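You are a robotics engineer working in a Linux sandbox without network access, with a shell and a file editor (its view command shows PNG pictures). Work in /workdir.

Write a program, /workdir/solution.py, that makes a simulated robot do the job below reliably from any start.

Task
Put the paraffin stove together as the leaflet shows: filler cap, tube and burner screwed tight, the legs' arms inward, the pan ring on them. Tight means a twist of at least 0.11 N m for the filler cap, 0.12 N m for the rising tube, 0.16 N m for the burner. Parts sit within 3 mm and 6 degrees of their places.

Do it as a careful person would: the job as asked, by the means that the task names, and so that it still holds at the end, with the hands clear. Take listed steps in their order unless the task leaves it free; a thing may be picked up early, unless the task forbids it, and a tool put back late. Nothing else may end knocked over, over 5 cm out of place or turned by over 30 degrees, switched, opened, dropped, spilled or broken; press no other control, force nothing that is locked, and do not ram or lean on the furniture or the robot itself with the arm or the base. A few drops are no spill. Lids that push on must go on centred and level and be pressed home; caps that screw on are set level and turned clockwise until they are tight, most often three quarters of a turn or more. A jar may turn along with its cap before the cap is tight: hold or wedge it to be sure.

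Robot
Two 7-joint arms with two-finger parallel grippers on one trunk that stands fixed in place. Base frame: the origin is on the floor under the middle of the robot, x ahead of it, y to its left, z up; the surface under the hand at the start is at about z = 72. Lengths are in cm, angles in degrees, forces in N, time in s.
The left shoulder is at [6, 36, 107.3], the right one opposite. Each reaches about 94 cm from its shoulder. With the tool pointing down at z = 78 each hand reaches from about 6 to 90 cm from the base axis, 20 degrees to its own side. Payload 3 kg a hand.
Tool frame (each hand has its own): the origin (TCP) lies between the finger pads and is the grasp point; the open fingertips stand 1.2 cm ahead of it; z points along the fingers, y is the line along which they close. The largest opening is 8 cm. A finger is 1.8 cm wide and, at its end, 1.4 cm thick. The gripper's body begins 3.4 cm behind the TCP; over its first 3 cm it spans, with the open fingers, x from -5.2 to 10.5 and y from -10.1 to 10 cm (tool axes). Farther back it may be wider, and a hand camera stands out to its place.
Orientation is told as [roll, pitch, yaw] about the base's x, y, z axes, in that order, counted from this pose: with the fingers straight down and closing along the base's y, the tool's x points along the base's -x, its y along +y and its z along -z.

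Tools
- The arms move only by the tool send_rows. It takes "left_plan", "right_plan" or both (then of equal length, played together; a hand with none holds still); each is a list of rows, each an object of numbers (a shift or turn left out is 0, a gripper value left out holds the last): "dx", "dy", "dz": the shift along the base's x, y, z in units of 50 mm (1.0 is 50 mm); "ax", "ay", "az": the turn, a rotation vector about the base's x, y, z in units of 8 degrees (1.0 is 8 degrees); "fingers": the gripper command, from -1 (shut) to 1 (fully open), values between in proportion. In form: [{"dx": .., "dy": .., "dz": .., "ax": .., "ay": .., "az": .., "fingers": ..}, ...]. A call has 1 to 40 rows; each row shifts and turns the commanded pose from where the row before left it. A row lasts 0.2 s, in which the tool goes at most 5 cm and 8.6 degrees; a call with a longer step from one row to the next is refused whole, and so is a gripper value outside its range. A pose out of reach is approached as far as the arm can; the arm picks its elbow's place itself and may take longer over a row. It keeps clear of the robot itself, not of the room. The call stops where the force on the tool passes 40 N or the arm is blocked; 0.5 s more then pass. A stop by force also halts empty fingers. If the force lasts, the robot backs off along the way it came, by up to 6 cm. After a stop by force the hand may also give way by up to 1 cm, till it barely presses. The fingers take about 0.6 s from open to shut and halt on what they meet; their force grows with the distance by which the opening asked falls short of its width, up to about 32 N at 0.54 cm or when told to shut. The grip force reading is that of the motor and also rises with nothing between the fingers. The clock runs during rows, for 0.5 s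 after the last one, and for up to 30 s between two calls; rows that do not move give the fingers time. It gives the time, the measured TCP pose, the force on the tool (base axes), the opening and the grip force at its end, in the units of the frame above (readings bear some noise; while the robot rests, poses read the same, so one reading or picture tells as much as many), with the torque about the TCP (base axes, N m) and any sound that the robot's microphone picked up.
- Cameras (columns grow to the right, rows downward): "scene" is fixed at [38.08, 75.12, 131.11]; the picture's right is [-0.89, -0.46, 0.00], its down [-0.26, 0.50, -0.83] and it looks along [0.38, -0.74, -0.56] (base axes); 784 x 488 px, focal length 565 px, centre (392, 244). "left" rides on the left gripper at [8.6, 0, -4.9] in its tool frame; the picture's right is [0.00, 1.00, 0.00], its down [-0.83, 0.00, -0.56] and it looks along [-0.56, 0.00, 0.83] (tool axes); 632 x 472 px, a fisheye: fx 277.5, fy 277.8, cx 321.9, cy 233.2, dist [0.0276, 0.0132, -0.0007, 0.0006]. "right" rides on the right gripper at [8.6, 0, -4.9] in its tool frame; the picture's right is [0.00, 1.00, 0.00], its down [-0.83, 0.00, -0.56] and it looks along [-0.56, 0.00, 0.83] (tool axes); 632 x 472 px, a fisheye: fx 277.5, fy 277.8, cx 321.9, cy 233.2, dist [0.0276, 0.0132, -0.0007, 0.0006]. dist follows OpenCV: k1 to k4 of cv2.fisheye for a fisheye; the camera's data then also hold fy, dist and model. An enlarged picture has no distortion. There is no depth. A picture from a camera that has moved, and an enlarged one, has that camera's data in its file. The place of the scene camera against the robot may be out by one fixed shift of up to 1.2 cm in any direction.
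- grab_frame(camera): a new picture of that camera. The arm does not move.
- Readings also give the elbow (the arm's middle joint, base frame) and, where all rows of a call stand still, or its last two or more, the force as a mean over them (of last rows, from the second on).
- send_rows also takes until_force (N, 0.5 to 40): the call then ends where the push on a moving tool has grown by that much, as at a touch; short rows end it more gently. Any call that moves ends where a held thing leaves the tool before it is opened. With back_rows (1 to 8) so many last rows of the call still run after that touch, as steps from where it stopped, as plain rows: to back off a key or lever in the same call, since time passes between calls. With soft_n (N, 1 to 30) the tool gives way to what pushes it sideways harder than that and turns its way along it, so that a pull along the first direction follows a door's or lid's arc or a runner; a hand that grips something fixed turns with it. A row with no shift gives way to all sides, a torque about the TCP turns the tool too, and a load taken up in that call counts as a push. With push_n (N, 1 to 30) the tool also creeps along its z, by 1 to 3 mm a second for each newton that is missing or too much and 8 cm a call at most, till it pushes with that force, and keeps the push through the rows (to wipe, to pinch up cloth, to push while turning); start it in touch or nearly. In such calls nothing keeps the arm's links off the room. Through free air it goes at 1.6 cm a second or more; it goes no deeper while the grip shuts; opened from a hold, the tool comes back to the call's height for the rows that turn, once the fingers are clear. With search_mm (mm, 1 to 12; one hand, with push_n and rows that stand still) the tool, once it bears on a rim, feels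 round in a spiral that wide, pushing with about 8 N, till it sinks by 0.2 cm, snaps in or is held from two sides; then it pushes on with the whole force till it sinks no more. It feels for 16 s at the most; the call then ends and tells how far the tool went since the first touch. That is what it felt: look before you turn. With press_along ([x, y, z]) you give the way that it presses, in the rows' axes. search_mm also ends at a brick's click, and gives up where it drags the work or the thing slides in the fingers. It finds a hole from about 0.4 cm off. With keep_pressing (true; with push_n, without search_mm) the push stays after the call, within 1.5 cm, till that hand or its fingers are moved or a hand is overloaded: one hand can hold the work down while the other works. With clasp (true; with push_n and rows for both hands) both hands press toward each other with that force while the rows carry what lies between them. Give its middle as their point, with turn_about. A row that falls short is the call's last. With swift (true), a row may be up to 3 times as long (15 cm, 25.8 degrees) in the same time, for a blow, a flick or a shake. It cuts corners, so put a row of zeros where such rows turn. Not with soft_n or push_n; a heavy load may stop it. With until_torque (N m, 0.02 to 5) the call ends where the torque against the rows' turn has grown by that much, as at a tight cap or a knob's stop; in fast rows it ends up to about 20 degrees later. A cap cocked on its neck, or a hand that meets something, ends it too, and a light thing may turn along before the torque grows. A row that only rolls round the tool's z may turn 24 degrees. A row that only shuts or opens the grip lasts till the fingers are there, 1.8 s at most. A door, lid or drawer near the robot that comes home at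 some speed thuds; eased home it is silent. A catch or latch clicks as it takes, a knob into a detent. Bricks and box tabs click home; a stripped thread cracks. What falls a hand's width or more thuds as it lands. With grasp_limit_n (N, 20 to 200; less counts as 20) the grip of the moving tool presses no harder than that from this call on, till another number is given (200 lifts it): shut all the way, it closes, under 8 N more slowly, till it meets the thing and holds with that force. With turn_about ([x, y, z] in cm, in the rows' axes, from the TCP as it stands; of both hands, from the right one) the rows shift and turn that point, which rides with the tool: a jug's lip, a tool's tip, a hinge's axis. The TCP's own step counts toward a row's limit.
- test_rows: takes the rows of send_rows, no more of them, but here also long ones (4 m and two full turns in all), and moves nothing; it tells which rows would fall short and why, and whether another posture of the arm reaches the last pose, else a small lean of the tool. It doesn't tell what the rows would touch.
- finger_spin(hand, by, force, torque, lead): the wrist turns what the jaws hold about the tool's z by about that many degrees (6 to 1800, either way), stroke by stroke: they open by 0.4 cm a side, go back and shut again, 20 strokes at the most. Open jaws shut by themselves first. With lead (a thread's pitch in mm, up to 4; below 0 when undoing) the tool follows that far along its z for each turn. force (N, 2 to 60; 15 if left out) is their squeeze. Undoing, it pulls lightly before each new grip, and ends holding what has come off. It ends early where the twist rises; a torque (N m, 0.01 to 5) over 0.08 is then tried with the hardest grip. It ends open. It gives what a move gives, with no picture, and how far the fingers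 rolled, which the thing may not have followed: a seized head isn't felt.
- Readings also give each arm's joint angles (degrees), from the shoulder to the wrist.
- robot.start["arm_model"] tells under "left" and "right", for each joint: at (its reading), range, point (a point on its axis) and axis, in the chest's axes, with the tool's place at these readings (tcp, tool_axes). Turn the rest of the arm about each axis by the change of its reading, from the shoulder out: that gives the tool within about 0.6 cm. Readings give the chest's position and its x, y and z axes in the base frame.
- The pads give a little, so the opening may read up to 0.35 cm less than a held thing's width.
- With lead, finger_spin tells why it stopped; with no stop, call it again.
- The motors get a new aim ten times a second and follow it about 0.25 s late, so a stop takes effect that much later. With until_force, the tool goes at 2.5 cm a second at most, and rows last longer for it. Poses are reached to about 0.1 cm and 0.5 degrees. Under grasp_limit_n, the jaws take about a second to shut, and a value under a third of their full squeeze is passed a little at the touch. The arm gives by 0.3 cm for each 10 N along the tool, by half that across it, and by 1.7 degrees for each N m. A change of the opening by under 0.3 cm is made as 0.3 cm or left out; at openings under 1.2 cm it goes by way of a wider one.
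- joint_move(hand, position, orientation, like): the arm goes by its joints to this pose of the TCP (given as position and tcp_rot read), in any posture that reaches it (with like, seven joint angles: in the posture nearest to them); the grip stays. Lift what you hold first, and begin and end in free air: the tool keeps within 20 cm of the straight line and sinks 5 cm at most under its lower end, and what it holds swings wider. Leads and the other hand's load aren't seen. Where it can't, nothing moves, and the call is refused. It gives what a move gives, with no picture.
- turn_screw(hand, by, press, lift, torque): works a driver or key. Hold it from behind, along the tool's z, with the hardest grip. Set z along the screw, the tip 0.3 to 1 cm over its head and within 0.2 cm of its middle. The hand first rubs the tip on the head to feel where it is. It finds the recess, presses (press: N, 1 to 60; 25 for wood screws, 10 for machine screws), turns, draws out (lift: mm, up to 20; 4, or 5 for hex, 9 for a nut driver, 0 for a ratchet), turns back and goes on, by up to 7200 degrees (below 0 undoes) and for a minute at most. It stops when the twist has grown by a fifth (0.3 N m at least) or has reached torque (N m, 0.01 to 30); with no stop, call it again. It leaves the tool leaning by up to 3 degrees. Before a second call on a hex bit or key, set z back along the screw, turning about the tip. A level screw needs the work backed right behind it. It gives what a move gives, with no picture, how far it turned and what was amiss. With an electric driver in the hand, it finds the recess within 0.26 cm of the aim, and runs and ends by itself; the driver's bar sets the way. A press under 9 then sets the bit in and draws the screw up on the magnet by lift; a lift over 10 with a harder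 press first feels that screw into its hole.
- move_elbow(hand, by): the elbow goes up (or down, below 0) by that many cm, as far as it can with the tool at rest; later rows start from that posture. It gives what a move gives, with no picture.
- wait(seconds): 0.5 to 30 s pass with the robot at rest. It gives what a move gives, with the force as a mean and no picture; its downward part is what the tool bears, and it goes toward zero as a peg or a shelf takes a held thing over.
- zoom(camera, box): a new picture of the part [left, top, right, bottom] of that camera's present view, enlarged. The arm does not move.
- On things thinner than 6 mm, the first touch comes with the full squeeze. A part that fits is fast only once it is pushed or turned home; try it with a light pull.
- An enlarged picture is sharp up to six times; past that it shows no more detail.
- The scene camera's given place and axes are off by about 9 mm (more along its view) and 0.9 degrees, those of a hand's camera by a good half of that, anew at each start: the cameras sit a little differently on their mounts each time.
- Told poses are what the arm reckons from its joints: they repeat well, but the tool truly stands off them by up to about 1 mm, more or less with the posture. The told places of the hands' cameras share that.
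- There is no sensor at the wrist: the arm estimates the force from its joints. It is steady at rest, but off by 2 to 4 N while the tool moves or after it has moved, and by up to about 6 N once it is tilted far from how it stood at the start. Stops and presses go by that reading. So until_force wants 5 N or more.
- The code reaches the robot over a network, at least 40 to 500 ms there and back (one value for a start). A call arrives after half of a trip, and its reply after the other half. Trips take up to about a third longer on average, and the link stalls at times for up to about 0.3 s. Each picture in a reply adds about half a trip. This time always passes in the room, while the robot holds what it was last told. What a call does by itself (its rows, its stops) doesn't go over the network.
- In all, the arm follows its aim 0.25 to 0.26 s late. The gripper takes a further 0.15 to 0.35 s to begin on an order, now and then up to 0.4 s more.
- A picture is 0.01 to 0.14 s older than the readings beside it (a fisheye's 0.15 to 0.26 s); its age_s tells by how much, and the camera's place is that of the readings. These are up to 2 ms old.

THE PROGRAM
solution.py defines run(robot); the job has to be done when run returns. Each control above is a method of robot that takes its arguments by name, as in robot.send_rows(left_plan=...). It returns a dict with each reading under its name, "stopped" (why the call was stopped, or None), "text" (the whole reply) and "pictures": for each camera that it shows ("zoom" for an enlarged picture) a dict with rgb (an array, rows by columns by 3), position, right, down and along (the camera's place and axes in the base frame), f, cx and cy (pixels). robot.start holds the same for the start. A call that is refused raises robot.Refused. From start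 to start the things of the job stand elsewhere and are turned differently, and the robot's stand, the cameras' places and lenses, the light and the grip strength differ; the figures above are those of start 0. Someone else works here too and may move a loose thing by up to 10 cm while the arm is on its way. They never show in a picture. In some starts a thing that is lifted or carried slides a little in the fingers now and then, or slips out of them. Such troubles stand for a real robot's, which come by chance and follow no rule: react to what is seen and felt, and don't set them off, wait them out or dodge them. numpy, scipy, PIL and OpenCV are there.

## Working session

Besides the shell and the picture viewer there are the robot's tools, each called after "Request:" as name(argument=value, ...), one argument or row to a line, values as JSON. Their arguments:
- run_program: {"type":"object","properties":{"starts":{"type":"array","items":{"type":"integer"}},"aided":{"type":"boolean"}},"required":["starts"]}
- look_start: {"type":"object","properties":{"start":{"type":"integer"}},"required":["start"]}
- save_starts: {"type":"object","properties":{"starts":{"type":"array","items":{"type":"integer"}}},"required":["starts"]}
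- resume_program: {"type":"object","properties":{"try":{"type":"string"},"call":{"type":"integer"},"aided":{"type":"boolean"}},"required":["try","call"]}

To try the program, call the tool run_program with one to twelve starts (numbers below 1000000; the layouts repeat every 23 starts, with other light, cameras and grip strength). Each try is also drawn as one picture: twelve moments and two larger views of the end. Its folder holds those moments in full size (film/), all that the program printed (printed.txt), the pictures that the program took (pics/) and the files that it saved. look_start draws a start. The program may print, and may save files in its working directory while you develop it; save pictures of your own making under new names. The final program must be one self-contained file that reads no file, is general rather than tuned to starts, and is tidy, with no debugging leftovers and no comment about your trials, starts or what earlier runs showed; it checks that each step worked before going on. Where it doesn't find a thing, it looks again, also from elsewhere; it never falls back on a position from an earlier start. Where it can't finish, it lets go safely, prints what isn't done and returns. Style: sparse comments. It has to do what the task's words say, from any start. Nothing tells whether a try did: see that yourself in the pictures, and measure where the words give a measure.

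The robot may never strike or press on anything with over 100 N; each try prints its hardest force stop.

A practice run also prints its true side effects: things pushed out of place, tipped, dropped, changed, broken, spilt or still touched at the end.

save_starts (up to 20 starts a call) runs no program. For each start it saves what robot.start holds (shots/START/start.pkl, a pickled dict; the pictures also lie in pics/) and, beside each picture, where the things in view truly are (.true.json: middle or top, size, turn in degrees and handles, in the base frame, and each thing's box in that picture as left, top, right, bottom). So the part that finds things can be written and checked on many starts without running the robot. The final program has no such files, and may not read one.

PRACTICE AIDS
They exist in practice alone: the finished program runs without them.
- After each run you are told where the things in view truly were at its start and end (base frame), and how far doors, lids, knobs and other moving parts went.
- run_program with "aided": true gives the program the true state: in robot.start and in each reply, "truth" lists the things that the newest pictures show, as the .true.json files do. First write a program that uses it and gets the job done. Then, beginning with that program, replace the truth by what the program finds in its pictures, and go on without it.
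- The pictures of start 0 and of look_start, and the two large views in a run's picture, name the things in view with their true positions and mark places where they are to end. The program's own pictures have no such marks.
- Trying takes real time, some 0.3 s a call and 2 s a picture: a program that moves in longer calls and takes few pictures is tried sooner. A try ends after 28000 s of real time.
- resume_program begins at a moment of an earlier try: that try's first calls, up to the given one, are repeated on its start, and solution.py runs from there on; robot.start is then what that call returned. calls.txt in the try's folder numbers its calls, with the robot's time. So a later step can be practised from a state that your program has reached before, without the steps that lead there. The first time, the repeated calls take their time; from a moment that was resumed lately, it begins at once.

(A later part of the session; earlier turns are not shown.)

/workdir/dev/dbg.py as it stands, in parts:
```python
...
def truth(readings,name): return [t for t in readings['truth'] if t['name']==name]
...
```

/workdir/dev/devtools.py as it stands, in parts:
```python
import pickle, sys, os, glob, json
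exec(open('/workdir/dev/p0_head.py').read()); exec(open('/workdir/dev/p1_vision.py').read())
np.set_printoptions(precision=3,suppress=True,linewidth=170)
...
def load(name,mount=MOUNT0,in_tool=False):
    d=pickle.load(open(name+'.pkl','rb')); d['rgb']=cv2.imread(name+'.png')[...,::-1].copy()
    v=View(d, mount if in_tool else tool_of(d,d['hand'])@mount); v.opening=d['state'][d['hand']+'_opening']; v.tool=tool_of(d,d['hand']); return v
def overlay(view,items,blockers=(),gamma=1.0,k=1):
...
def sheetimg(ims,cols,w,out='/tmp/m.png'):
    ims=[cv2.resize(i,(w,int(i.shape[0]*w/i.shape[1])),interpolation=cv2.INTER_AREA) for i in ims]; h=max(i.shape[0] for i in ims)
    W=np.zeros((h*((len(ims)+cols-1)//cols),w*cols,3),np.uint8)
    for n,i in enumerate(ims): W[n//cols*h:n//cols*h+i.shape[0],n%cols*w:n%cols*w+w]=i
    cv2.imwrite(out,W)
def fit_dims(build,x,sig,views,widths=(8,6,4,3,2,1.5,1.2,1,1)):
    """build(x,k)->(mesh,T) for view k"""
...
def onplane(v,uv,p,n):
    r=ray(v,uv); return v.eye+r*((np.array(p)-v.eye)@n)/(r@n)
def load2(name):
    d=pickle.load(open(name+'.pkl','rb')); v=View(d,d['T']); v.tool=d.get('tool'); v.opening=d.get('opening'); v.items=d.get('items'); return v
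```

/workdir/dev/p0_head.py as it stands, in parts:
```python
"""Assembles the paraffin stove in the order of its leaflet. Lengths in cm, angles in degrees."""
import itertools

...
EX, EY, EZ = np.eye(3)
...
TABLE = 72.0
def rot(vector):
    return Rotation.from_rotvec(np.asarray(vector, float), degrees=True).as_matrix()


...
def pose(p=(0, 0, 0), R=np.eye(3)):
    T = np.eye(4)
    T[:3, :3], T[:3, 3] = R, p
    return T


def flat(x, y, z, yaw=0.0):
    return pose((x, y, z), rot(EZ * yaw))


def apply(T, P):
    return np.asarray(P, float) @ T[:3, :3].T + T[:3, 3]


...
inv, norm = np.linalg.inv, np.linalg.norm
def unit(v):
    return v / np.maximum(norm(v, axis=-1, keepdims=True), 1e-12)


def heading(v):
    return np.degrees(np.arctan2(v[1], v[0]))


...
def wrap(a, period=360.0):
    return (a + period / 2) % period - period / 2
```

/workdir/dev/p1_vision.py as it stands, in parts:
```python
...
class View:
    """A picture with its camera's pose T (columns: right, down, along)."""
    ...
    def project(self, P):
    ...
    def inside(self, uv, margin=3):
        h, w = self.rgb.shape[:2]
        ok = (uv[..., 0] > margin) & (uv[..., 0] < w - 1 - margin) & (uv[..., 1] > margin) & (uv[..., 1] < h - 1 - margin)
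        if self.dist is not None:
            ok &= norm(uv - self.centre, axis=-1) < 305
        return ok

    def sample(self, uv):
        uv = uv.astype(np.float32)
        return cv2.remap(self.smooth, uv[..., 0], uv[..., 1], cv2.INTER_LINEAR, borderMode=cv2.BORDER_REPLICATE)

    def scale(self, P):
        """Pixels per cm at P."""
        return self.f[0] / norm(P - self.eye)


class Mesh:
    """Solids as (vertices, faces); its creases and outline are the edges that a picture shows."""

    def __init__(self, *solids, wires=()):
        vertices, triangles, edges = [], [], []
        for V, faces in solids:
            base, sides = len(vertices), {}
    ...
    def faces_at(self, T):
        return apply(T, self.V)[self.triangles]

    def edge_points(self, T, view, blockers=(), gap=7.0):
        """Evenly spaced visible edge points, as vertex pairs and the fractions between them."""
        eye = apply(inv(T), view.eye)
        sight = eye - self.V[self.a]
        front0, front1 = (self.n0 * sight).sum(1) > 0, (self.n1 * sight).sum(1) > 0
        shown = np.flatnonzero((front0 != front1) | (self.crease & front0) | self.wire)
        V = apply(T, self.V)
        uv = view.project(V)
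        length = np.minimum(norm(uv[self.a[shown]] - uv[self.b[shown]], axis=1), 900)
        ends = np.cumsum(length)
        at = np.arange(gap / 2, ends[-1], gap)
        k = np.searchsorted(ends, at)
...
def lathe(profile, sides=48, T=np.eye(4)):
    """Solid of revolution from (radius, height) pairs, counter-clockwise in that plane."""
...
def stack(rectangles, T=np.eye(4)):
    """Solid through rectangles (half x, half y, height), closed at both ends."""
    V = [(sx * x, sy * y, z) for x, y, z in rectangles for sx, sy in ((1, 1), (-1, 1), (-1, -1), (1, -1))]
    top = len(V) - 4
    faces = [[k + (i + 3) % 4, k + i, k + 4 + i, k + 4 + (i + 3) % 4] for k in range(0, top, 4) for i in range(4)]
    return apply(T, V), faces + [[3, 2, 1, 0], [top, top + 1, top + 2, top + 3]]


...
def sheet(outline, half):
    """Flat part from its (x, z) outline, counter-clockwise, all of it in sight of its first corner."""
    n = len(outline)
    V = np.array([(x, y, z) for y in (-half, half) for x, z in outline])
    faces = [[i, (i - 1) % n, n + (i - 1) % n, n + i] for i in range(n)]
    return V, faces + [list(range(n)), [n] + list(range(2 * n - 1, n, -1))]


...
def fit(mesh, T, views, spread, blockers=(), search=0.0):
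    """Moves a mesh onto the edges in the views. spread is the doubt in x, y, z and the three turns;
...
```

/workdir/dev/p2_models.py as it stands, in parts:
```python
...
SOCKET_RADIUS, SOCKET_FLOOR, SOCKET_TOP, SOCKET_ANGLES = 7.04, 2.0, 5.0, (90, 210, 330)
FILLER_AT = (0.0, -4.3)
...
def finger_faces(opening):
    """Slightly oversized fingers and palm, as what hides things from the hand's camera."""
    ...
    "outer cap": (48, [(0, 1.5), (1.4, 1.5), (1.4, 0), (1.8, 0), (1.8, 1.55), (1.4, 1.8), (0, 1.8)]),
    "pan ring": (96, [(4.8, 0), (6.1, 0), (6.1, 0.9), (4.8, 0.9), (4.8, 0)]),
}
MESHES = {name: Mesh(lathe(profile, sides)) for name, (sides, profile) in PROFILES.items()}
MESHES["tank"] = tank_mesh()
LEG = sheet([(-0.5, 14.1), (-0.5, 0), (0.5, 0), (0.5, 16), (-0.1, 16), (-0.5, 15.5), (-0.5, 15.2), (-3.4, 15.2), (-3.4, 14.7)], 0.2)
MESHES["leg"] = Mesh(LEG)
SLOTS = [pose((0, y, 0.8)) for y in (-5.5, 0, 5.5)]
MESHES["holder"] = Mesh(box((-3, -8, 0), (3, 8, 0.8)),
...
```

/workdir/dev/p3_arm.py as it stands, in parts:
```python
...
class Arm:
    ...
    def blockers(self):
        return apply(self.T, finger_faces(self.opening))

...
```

View /tmp/m.png

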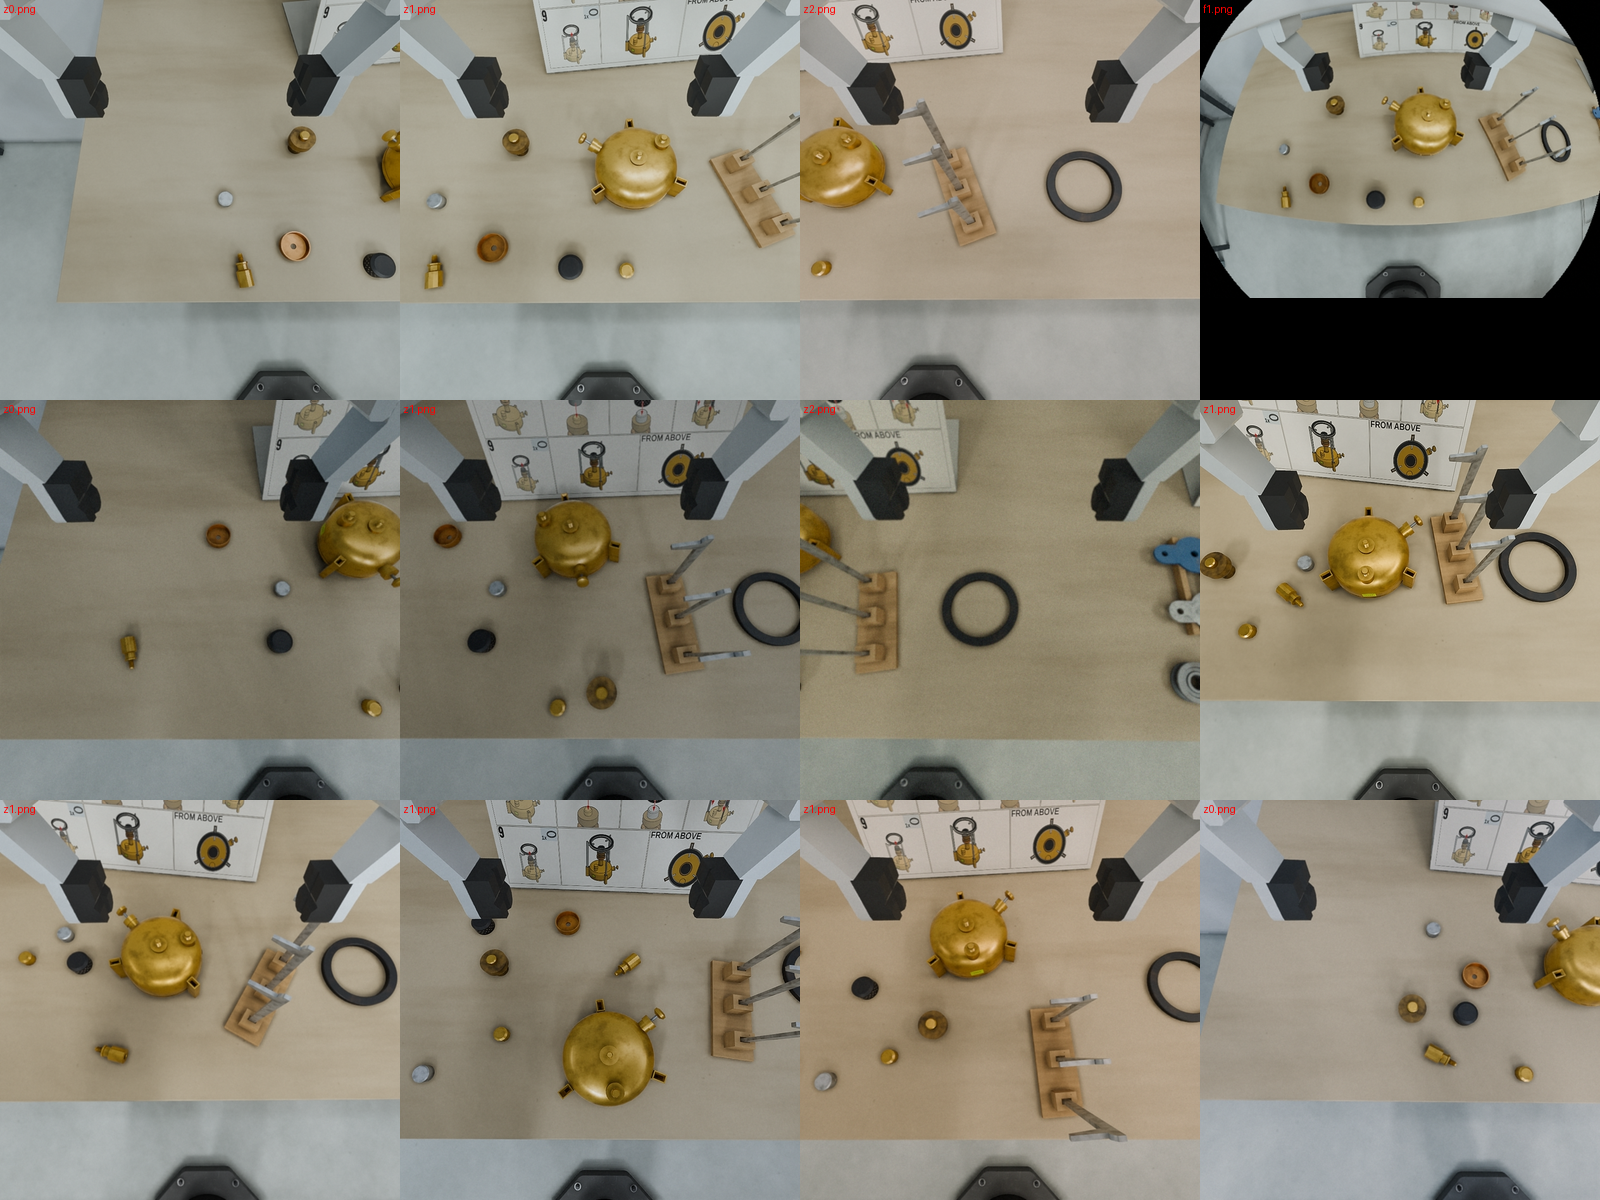

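View /tmp/m2.png

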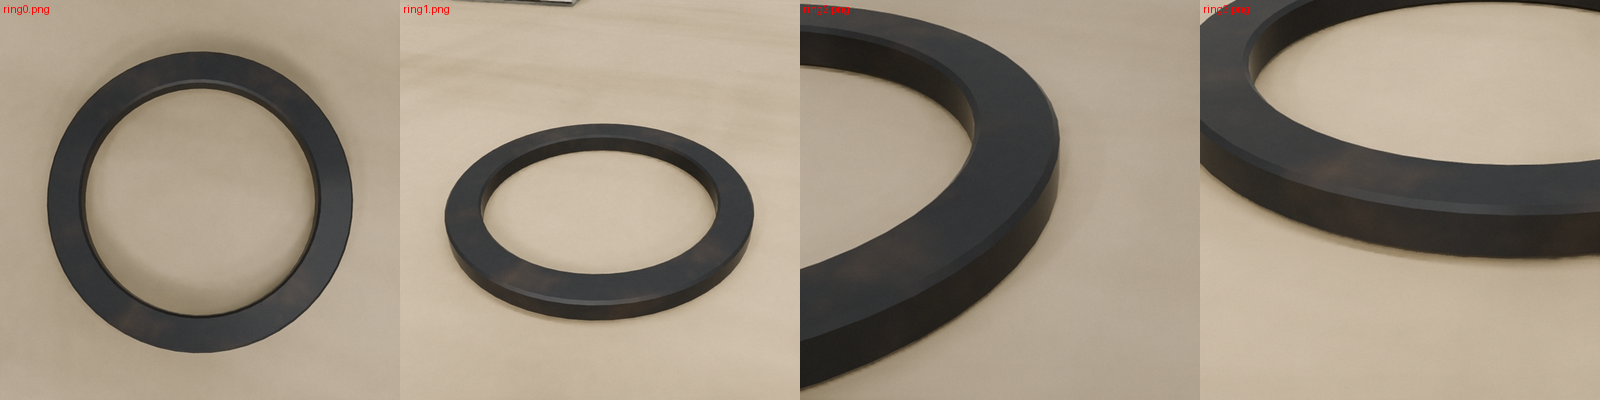

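```bash
cd /workdir/dev; cat > t1.py <<'E'
exec(open('devtools.py').read()); exec(open('p2_models.py').read())
vs=[load2(f'../runs/009_start{s}/ring{k}') for s in (9,) for k in range(4)]
def build(x,k):
    ro,ri,h,c,px,py,pz=x
    return Mesh(lathe([(ri,0),(ro,0),(ro,h-c),(ro-c,h),(ri+c,h),(ri,h-c),(ri,0)],48)),flat(px,py,pz)
print(fit_dims(build,[6.1,4.7,.9,.12,76.1,-42,72],[.2,.2,.1,.05,.3,.3,.1],vs,widths=(14,10,8,6,4,3,2,1.5,1.2,1,1)))
xs,ys=np.arange(105,48,-.2),np.arange(62,-58,-.2)
G=np.stack(np.meshgrid(xs,ys,indexing='ij'),-1); G=np.concatenate([G,np.full(G.shape[:2]+(1,),72.)],-1)
ims=[]
for s in (9,1,4,11):
    for k in (1,):
        v=load2(f'../runs/009_start{s}/z{k}'); uv=v.project(G); ok=v.inside(uv); c=np.log(v.sample(uv)+4)
        f=np.stack([c[...,0]-c[...,1],c[...,2]-c[...,1],c[...,1]],-1)
        m=ok&(G[...,0]>62)&(G[...,0]<88); f-=np.median(f[m],0); f[~ok]=0
        ims.append(np.hstack([np.clip(128+f[:,130:460,i]*g,0,255) for i,g in enumerate((600,400,150))]+[np.clip(np.hypot(f[...,0]*1.5,f[...,1])[:,130:460]*800,0,255)]))
cv2.imwrite('/tmp/m.png',np.vstack(ims))
E
python3 t1.py
```

```text
(array([  6.299,   4.883,   0.703,  -0.005,  76.248, -41.894,  71.9  ]), np.float64(0.6962484191294475), array([0.001, 0.001, 0.002, 0.001, 0.001, 0.001, 0.002]))[ WARN:0@3.515] global loadsave.cpp:1063 imwrite_ Unsupported depth image for selected encoder is fallbacked to CV_8U.
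```

View /tmp/m.png

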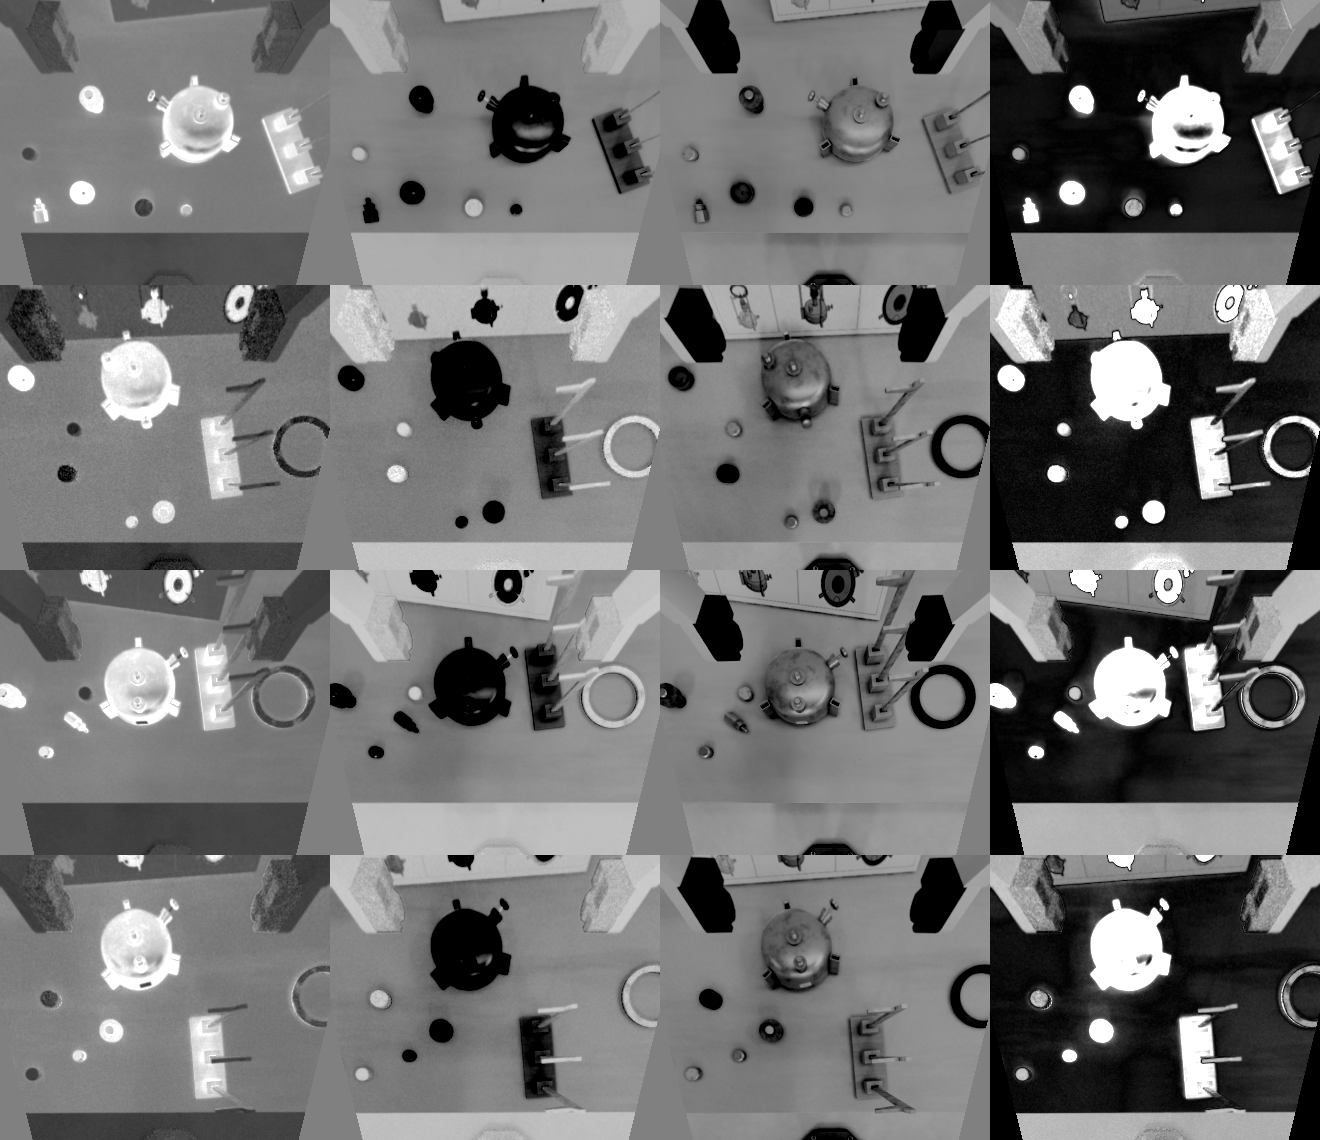

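```bash
cd /workdir/dev; cat > t2.py <<'E'
exec(open('devtools.py').read()); exec(open('p2_models.py').read())
def sil(view,faces):
    m=np.zeros(view.rgb.shape[:2],np.uint8)
    for t in np.rint(view.project(faces)*8).astype(np.int32): cv2.fillConvexPoly(m,t,1,shift=3)
    return m
NM={'inner burner cap':'inner cap','outer burner cap':'outer cap','stove tank':'tank','leg holder':'holder','stove leg':'leg'}
def tpose(t):
    n=NM.get(t['name'],t['name']); c=t['centre']; T=flat(c[0],c[1],72,t['yaw'])
    if n=='tank': T=T@pose((-.64,-.85,0))
    if n=='leg': T=T@pose((1.45,0,.8))
    if n=='rising tube': T=None
    return n,T
if __name__=='__main__':
  S={}
  for s in (9,0,1,4,5,10,11,2):
    tr=pickle.load(open(f'../runs/009_start{s}/truth.pkl','rb'))
    for k in range(3):
        v=load2(f'../runs/009_start{s}/z{k}'); c=np.log(v.smooth+4); f=np.stack([c[...,0]-c[...,2],c[...,1],c[...,0]-c[...,1]],-1)
        med=np.median(f[200:430,60:570].reshape(-1,3),0); f=f-med
        S.setdefault('tableabs',[]).append(np.tile(med,(3,1)))
        S.setdefault('table',[]).append(np.percentile(f[200:430,60:570].reshape(-1,3),[15,50,85],axis=0))
        for t in tr:
            n,T=tpose(t)
            if n not in MESHES or T is None: continue
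            uv=v.project(np.array(t['centre']))
            if not v.inside(uv,40) or uv[1]>430: continue
            m=cv2.erode(sil(v,MESHES[n].faces_at(T)),np.ones((3,3)))>0
            if m.sum()>30: S.setdefault(n,[]).append(np.percentile(f[m],[15,50,85],axis=0))
  for n,a in S.items():
    a=np.array(a); print(f'{n:11s}',len(a),' | '.join(f"{nm} p15 {a[:,0,i].min():.2f} med {a[:,1,i].min():.2f}..{a[:,1,i].max():.2f} p85 {a[:,2,i].max():.2f}" for i,nm in enumerate('wla')))
E
python3 t2.py; python3 - <<'E'
import pickle,numpy as np
exec(open('/workdir/dev/devtools.py').read())
p=pickle.load(open('/workdir/shots/0/start.pkl','rb'))['pictures']['scene']
v=View(p,pose(p['position'],np.column_stack([p['right'],p['down'],p['along']])))
A=onplane(v,(166,315),(0,0,72),EZ); B=onplane(v,(321,180),(0,0,72),EZ); print(A,B,norm(A-B))
d=unit(B-A); print(onplane(v,(50,144),A,d)-A, onplane(v,(247,67),B,d)-B)
E
```

```text
tableabs    24 w p15 0.13 med 0.13..0.34 p85 0.34 | l p15 4.69 med 4.69..5.17 p85 5.17 | a p15 0.02 med 0.02..0.13 p85 0.13
table       24 w p15 -0.06 med 0.00..0.00 p85 0.46 | l p15 -0.31 med -0.00..0.00 p85 0.12 | a p15 -0.02 med 0.00..0.00 p85 0.15
spirit cup  8 w p15 0.32 med 0.41..1.88 p85 2.36 | l p15 -1.12 med -0.85..-0.08 p85 0.01 | a p15 0.16 med 0.19..0.44 p85 0.59
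inner cap   13 w p15 -0.37 med -0.34..-0.19 p85 -0.01 | l p15 -0.70 med -0.09..0.11 p85 0.14 | a p15 -0.16 med -0.14..-0.07 p85 -0.02
burner      12 w p15 0.38 med 0.58..0.81 p85 1.21 | l p15 -1.07 med -0.78..-0.43 p85 -0.24 | a p15 0.11 med 0.16..0.20 p85 0.28
tank        13 w p15 0.30 med 0.70..1.44 p85 2.55 | l p15 -0.67 med -0.29..-0.14 p85 0.07 | a p15 0.08 med 0.14..0.18 p85 0.28
leg         36 w p15 -0.29 med -0.19..0.03 p85 0.35 | l p15 -1.31 med -0.91..-0.05 p85 0.19 | a p15 -0.11 med -0.07..0.01 p85 0.12
outer cap   11 w p15 -0.48 med -0.40..-0.23 p85 0.03 | l p15 -1.66 med -1.57..-1.11 p85 -1.01 | a p15 -0.21 med -0.16..-0.08 p85 0.02
filler cap  14 w p15 0.21 med 0.31..1.64 p85 2.11 | l p15 -0.69 med -0.44..0.16 p85 0.23 | a p15 0.06 med 0.08..0.18 p85 0.26
holder      16 w p15 -0.06 med 0.30..0.44 p85 0.60 | l p15 -0.56 med -0.34..-0.18 p85 -0.07 | a p15 -0.01 med 0.12..0.16 p85 0.20
pan ring    12 w p15 -0.39 med -0.34..-0.18 p85 0.07 | l p15 -1.42 med -1.30..-0.85 p85 -0.32 | a p15 -0.17 med -0.13..-0.06 p85 0.02
[100.342  31.391  72.   ] [103.545 -18.07   72.   ] 49.565084555374725
[12.76   0.827 26.761] [15.85   1.027 23.343]
```

```bash
cd /workdir/dev; python3 - <<'E'
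s=open('p2_models.py').read()
s=s.replace('''(96, [(4.8, 0), (6.1, 0), (6.1, 0.9), (4.8, 0.9), (4.8, 0)])''','''(48, [(4.89, 0), (6.3, 0), (6.3, 0.75), (4.89, 0.75), (4.89, 0)])''')
s=s.replace('''LEG = sheet([(-0.5, 14.1), (-0.5, 0), (0.5, 0), (0.5, 16), (-0.1, 16), (-0.5, 15.5), (-0.5, 15.2), (-3.4, 15.2), (-3.4, 14.7)], 0.2)
MESHES["leg"] = Mesh(LEG)
''','''LEGS = ("first leg", "second leg", "third leg")
MESHES.update(dict.fromkeys(LEGS, Mesh(sheet([(-0.5, 14.1), (-0.5, 0), (0.5, 0), (0.5, 16), (-0.1, 16), (-0.5, 15.5),
                                              (-0.5, 15.2), (-3.4, 15.2), (-3.4, 14.7)], 0.2))))
''')
s=s.rstrip()+'''

SMALL = ("filler cap", "rising tube", "spirit cup", "burner", "inner cap", "outer cap")
ORDER = SMALL + LEGS + ("pan ring",)
SOCKETS = [flat(0, 0, 0, a) @ pose((SOCKET_RADIUS, 0, SOCKET_FLOOR)) for a in SOCKET_ANGLES]
SEATS = {"filler cap": (*FILLER_AT, 7.2), "rising tube": (0, 0, 7.0), "spirit cup": (0, 0, 10.4), "burner": (0, 0, 10.65),
         "inner cap": (0, 0, 13.85), "outer cap": (0, 0, 13.85), "pan ring": (0, 0, 17.2)}
TINTS = {"inner cap": "cool", "outer cap": "dark", "pan ring": "dark", **dict.fromkeys(LEGS, "cool")}


'''
open('p2_models.py','w').write(s)
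s=open('p1_vision.py').read()
s=s.replace('''        return self.f[0] / norm(P - self.eye)
''','''        return self.f[0] / norm(P - self.eye)

    def silhouette(self, faces):
        mask = np.zeros(self.rgb.shape[:2], np.uint8)
        ahead = ((faces - self.eye) @ self.T[:3, 2]).min(1) > 0.5
        for corners in np.rint(self.project(faces[ahead]) * 8).astype(np.int32):
            cv2.fillConvexPoly(mask, corners, 1, shift=3)
        return mask
''')
s=s.replace('''        return apply(T, self.V)[self.triangles]
''','''        return apply(T, self.V)[self.triangles]

    @functools.cached_property
    def cloud(self):
        """Points all over the surface, about 0.4 cm apart."""
        points = []
        for a, b, c in self.V[self.triangles]:
            n = int(max(norm(b - a), norm(c - a), norm(c - b)) / 0.3) + 1
            i, j = np.triu_indices(n + 1)
            points.append(a + np.outer(i / n, b - a) + np.outer(1 - j / n, c - a))
        points = np.concatenate(points)
        return points[np.unique(np.rint(points / 0.4), axis=0, return_index=True)[1]]
''')
open('p1_vision.py','w').write(s)
s=open('p0_head.py').read().replace('import itertools','import functools\nimport itertools')
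open('p0_head.py','w').write(s)
E
cat > p4_find.py <<'E'
# ---------------------------------------------------------------- finding things on the table

CELL = 0.25
GRID = np.stack(np.meshgrid(np.arange(44, 108, CELL), np.arange(-60, 66, CELL), TABLE, indexing="ij"), -1)[:, :, 0]
LYING, UPSIDE_DOWN = rot((0, 90, 0)), rot((180, 0, 0))


def middle(name):
    V = MESHES[name].V
    return np.array([0, 0, V[:, 2].max() / 2])


def resting(name, R, x=0.0, y=0.0):
    """Pose of a thing that rests on the table, turned by R, with its middle over (x, y)."""
    centre = R @ middle(name)
    return pose((x - centre[0], y - centre[1], TABLE - (MESHES[name].V @ R[2]).min()), R)


def postures(name, fallen):
    """The ways in which a thing may rest, each as the list of its headings."""
    def headings(R, span, step):
        return [rot(EZ * a) @ R for a in range(0, span, step)]

    if name == "tank":
        return [headings(np.eye(3), 360, 10)]
    if name == "holder":
        return [headings(np.eye(3), 180, 6)]
    if name in LEGS:
        return [headings(rot((side, 0, 0)), 360, 4) for side in (90, -90) if fallen]
    ways = [[np.eye(3)]]
    if name in SMALL and (fallen or name == "rising tube"):
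        ways.append(headings(LYING, 360, 15))
    if fallen and name not in ("rising tube", "burner", "pan ring"):
        ways.append([UPSIDE_DOWN])
    return ways


def grown(mask, radius):
    return cv2.dilate(mask, cv2.getStructuringElement(cv2.MORPH_ELLIPSE, (2 * int(radius) + 1,) * 2))


@functools.cache
def stencils(name, fallen):
    """For each resting pose, the outline from above as a filter: positive on the thing, negative around it."""
    half = int((norm(MESHES[name].V - middle(name), axis=1).max() + 1) / CELL)
    out = []
    for turns in postures(name, fallen):
        out.append([])
        for R in turns:
            mask = np.zeros((2 * half + 1,) * 2, np.uint8)
            for corners in np.rint((MESHES[name].faces_at(resting(name, R))[..., 1::-1] / CELL + half) * 8):
                cv2.fillConvexPoly(mask, corners.astype(np.int32), 1, shift=3)
            rim = grown(mask, 0.8 / CELL) - mask
            out[-1].append((R, np.float32(mask / mask.sum() - rim / rim.sum())))
    return out


class Overview:
    """A wide picture, sorted by how its colours differ from the table's."""

    def __init__(self, view, blockers):
        self.view, self.blockers = view, [blockers]
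        self.open = 1 - grown(view.silhouette(blockers), 6)
        logs = np.log(view.smooth + 4)
        top = self.chart(self.open, 0) * (abs(GRID[..., 0] - 74) < 14) * (abs(GRID[..., 1]) < 48) > 0.5
        warmth, light = (c - np.median(self.chart(c, 0)[top]) for c in (logs[..., 0] - logs[..., 2], logs[..., 1]))
        warm = np.clip((warmth - 0.09) / 0.14, 0, 1)
        self.tints = {"warm": warm, "cool": np.clip((-warmth - 0.05) / 0.09, 0, 1),
                      "dark": np.clip((-light - 0.45) / 0.35, 0, 1) * (1 - warm)}

    def chart(self, image, height):
        """The image redrawn on a level plane at that height over the table."""
        uv = np.float32(self.view.project(GRID + EZ * height))
        return cv2.remap(np.float32(image), uv[..., 0], uv[..., 1], cv2.INTER_LINEAR)

    def cover(self, name, T):
        faces = MESHES[name].faces_at(T)
        self.blockers.append(faces)
        self.open &= 1 - grown(self.view.silhouette(faces), 2)

    def share_seen(self, name, T):
        uv = self.view.project(apply(T, MESHES[name].cloud))
        u, v = np.int32(uv[self.view.inside(uv)]).T
        return self.open[v, u].sum() / len(uv)

    def contrast(self, name, T):
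        """How much more of the thing's own colour lies within its outline than around it."""
        mask = self.view.silhouette(MESHES[name].faces_at(T))
        rim = grown(mask, 0.6 * self.view.scale(T[:3, 3])) - mask
        tint = self.tints[TINTS.get(name, "warm")]
        within, around = (tint[(m & self.open) > 0] for m in (mask, rim))
        return within.mean() - around.mean() if len(within) and len(around) else 0.0

    def guesses(self, name, fallen):
        for posture in stencils(name, fallen):
            height = apply(resting(name, posture[0][0]), middle(name))[2] - TABLE
            tint = self.tints[TINTS.get(name, "warm")] * self.open
            chart = self.chart(tint, 0.8 if name == "holder" else height)
            match = np.array([cv2.filter2D(chart, -1, stencil) for _, stencil in posture])
            best = match.max(0)
            peaks = np.argwhere((best == ndimage.maximum_filter(best, 13)) & (best > 0.4))
            for i, j in sorted(peaks, key=lambda at: -best[tuple(at)])[:4]:
                by_turn = match[:, max(i - 2, 0):i + 3, max(j - 2, 0):j + 3].max((1, 2))
                turns = np.flatnonzero((by_turn >= np.roll(by_turn, 1)) & (by_turn >= np.roll(by_turn, -1)))
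                for k in sorted(turns, key=lambda k: -by_turn[k])[:3]:
                    yield resting(name, posture[k][0], *GRID[i, j, :2])

    def rate(self, name, T):
        if self.share_seen(name, T) < 0.6:
            return 0.0, name, T
        T, score = fit(MESHES[name], T, [self.view], (0.6, 0.6, 0.05, 0, 0, 8), self.blockers, search=0.8)
        return score * self.contrast(name, T) ** 1, name, T

    def bare_table(self):
        return self.chart(self.open * (np.maximum.reduce(list(self.tints.values())) < 0.3), 0) > 0.5

    def leaflet_foot(self):
        """The frame of the line where the table's colour gives way to paper, with x pointing behind it."""
        paper, table = self.chart(self.open * self.tints["cool"], 0), self.bare_table()
        best = 0.0, None
        for x, yaw in itertools.product(np.arange(84, 105, 0.5), range(-12, 13, 2)):
            T = flat(x, 5, TABLE, yaw)
            before, behind = (cells(apply(T, np.outer(np.arange(-18, 19), EY) + EX * d)) for d in (-0.7, 0.7))
            best = max(best, ((table[before] * paper[behind]).mean(), T), key=lambda b: b[0])
        return best


def cells(P):
    index = np.rint((P[..., :2] - GRID[0, 0, :2]) / CELL).astype(int)
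    return tuple(np.moveaxis(np.clip(index, 0, np.array(GRID.shape[:2]) - 1), -1, 0))


E
cat > t3.py <<'E'
import time
exec(open('devtools.py').read()); exec(open('p2_models.py').read()); exec(open('p4_find.py').read())
NM={'inner burner cap':'inner cap','outer burner cap':'outer cap','stove tank':'tank','leg holder':'holder'}
fallen=len(sys.argv)>1
for s in (9,0,1,4,5,10,11,2):
    tr={NM.get(t['name'],t['name']):t for t in pickle.load(open(f'../runs/009_start{s}/truth.pkl','rb'))}
    for k in range(3):
        t0=time.time(); v=load2(f'../runs/009_start{s}/z{k}'); o=Overview(v,apply(v.tool,finger_faces(8))); out=[]
        for group in (('tank',),('holder',),('pan ring',),SMALL):
            c=sorted((o.rate(n,T) for n in group for T in o.guesses(n,fallen)),key=lambda c:-c[0])
            for n in group:
                good=[];bad=[]
                for sc,m,T in c:
                    if m!=n: continue
                    t=tr[n]; p=apply(T,(.64,.85,0) if n=='tank' else middle(n)); ok=norm(p[:2]-t['centre'][:2])<.6
                    if n=='tank': ok&=abs(wrap(heading(T[:3,0])-t['yaw']))<5
                    if n in SMALL: ok&=(T[2,2]>.9)!=(n=='rising tube') and T[2,2]>-.5
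                    if n=='rising tube': ok&=abs(wrap(heading(T[:3,2])-t['yaw']))<10
                    (good if ok else bad).append((sc,T))
                g=good[0][0] if good else 0; b=bad[0][0] if bad else 0
                if g>0 or b>.2: out.append(f'{n.split()[0][:4]} {g*100:.0f}/{b*100:.0f}')
                if good and g>.3 and len(group)==1: o.cover(n,good[0][1])
        if k==1: q,T=o.leaflet_foot(); out.append(f'wall {q:.2f} {T[0,3]:.1f} {heading(T[:3,0]):.0f}')
        print(s,k,f'{time.time()-t0:.0f}s',' '.join(out))
E
python3 t3.py
```

```text
9 0 1s fill 0/32 risi 53/31 spir 67/42 burn 67/54 inne 65/24 oute 79/11
9 1 1s tank 0/30 hold 74/15 fill 73/9 risi 62/62 spir 49/48 burn 79/46 inne 56/18 oute 86/11 wall 0.73 101.5 6
9 2 1s tank 36/19 hold 50/2 pan 69/0 fill 74/12 risi 0/25 spir 0/35 burn 0/45
0 0 1s fill 76/26 risi 61/39 spir 0/54 burn 81/43 inne 75/18 oute 87/15
0 1 1s tank 0/34 hold 55/18 fill 81/34 risi 0/27 spir 60/49 burn 86/44 inne 55/23 wall 0.84 100.5 0
0 2 1s hold 75/22 pan 77/0 fill 0/27 risi 0/25
1 0 1s tank 0/31 fill 88/26 risi 70/30 spir 64/21 burn 0/45 inne 68/33 oute 73/13
1 1 1s tank 0/50 hold 58/15 pan 58/0 fill 69/21 risi 0/37 spir 66/45 burn 83/42 inne 69/23 oute 82/0 wall 0.83 95.0 2
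1 2 1s hold 61/19 pan 62/0 fill 0/46 risi 0/24 spir 0/27 burn 0/22
4 0 1s tank 0/35 fill 75/31 risi 66/51 spir 62/50 burn 77/32 inne 59/19 oute 87/19
4 1 1s tank 59/49 hold 68/14 pan 66/0 fill 65/34 risi 59/32 spir 0/38 burn 0/43 inne 59/18 wall 0.80 97.0 -8
4 2 1s hold 68/35 pan 74/0 fill 0/32 risi 0/30 inne 0/20
5 0 1s tank 0/22 fill 70/36 risi 68/34 spir 58/44 burn 76/46 inne 65/17 oute 83/13
5 1 1s tank 0/34 hold 38/12 pan 71/0 fill 74/32 risi 60/24 spir 0/31 burn 0/26 inne 60/20 oute 85/11 wall 0.78 99.5 -8
5 2 1s hold 64/11 pan 69/0 fill 0/42 risi 0/27
10 0 1s fill 80/29 risi 0/41 spir 0/53 burn 83/11 inne 69/23 oute 87/17
10 1 1s tank 66/53 hold 70/3 fill 71/40 risi 72/34 spir 61/52 burn 85/45 inne 65/20 wall 0.86 96.0 -2
10 2 1s tank 0/21 hold 56/20 pan 72/0 fill 0/26 risi 54/26 spir 0/26
11 0 1s fill 73/37 risi 68/35 spir 40/41 burn 70/31 inne 64/20 oute 79/11
11 1 1s tank 55/41 hold 50/11 fill 58/18 risi 0/32 spir 0/43 burn 59/42 inne 58/25 oute 80/12 wall 0.95 100.0 4
11 2 1s hold 66/25 pan 81/0 fill 0/32 risi 0/35
2 0 1s tank 0/22 fill 86/32 risi 72/33 spir 67/50 burn 82/60 inne 67/10 oute 83/15
2 1 1s tank 0/53 hold 71/16 pan 56/0 fill 72/33 risi 68/35 spir 66/40 burn 85/49 inne 74/29 oute 87/11 wall 0.92 99.0 -6
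2 2 1s hold 66/18 pan 82/0 fill 0/30 risi 0/26 spir 0/21 burn 0/20 inne 0/30
```

```bash
cd /workdir/dev; cat > t4.py <<'E'
exec(open('devtools.py').read()); exec(open('p2_models.py').read()); exec(open('p4_find.py').read())
ims=[]
for s in (9,0,1,5,2,4):
    t=[t for t in pickle.load(open(f'../runs/009_start{s}/truth.pkl','rb')) if t['name']=='stove tank'][0]
    Tt=flat(t['centre'][0],t['centre'][1],72,t['yaw'])@pose((-.64,-.85,0))
    v=load2(f'../runs/009_start{s}/z1'); o=Overview(v,apply(v.tool,finger_faces(8)))
    print(s,[(np.round((T[:2,3]-Tt[:2,3]),1).tolist(),round(wrap(heading(T[:3,0])-t['yaw']))) for T in o.guesses('tank',False)], o.rate('tank',Tt)[0],(o.rate('tank',Tt)[2]-Tt)[:3,3])
    u=v.project(Tt[:3,3]+EZ*3).astype(int); im=overlay(v,[(MESHES['tank'],Tt)],k=2); ims.append(im[2*u[1]-250:2*u[1]+250,2*u[0]-250:2*u[0]+250])
sheetimg(ims,3,400)
E
python3 t4.py
```

```text
9 [([0.5, -0.3], -55), ([0.5, -0.3], 65), ([0.5, -0.3], 175), ([-5.7, -17.1], -25), ([-5.7, -17.1], -65), ([-5.7, -17.1], 105), ([-3.7, -16.3], 155), ([-3.7, -16.3], 115), ([-3.7, -16.3], -15)] 0.61402714 [-0.1   -0.023 -0.021]
0 [([-0.7, -0.2], -27), ([-0.7, -0.2], 23), ([-0.7, -0.2], -57)] 0.6721395 [-0.039  0.023  0.001]
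1 [([0.7, 0.3], -123), ([0.7, 0.3], 47), ([0.7, 0.3], 157), ([-1.3, -0.2], 57), ([-1.3, -0.2], -63), ([-1.3, -0.2], 177), ([-13.0, -14.2], -13), ([-13.0, -14.2], 7), ([-13.0, -14.2], 87), ([-14.8, -15.4], -23), ([-14.8, -15.4], -173), ([-14.8, -15.4], 157)] 0.64107746 [-0.098  0.004 -0.037]
5 [([1.1, 0.4], -64), ([1.1, 0.4], 136), ([1.1, 0.4], 66)] 0.5652575 [ 0.088  0.035 -0.003]
2 [([0.7, 0.1], 121), ([0.7, 0.1], -59), ([0.7, 0.1], 141), ([-1.1, -14.4], 131), ([-1.1, -14.4], 161), ([-1.1, -14.4], -69), ([-3.3, -15.6], 121), ([-3.3, -15.6], -59), ([-3.3, -15.6], -19)] 0.6785065 [ 0.056  0.216 -0.001]
4 [([0.7, 0.3], -122), ([0.7, 0.3], 58), ([0.7, 0.3], -2)] 0.59224194 [0.014 0.054 0.   ]
```

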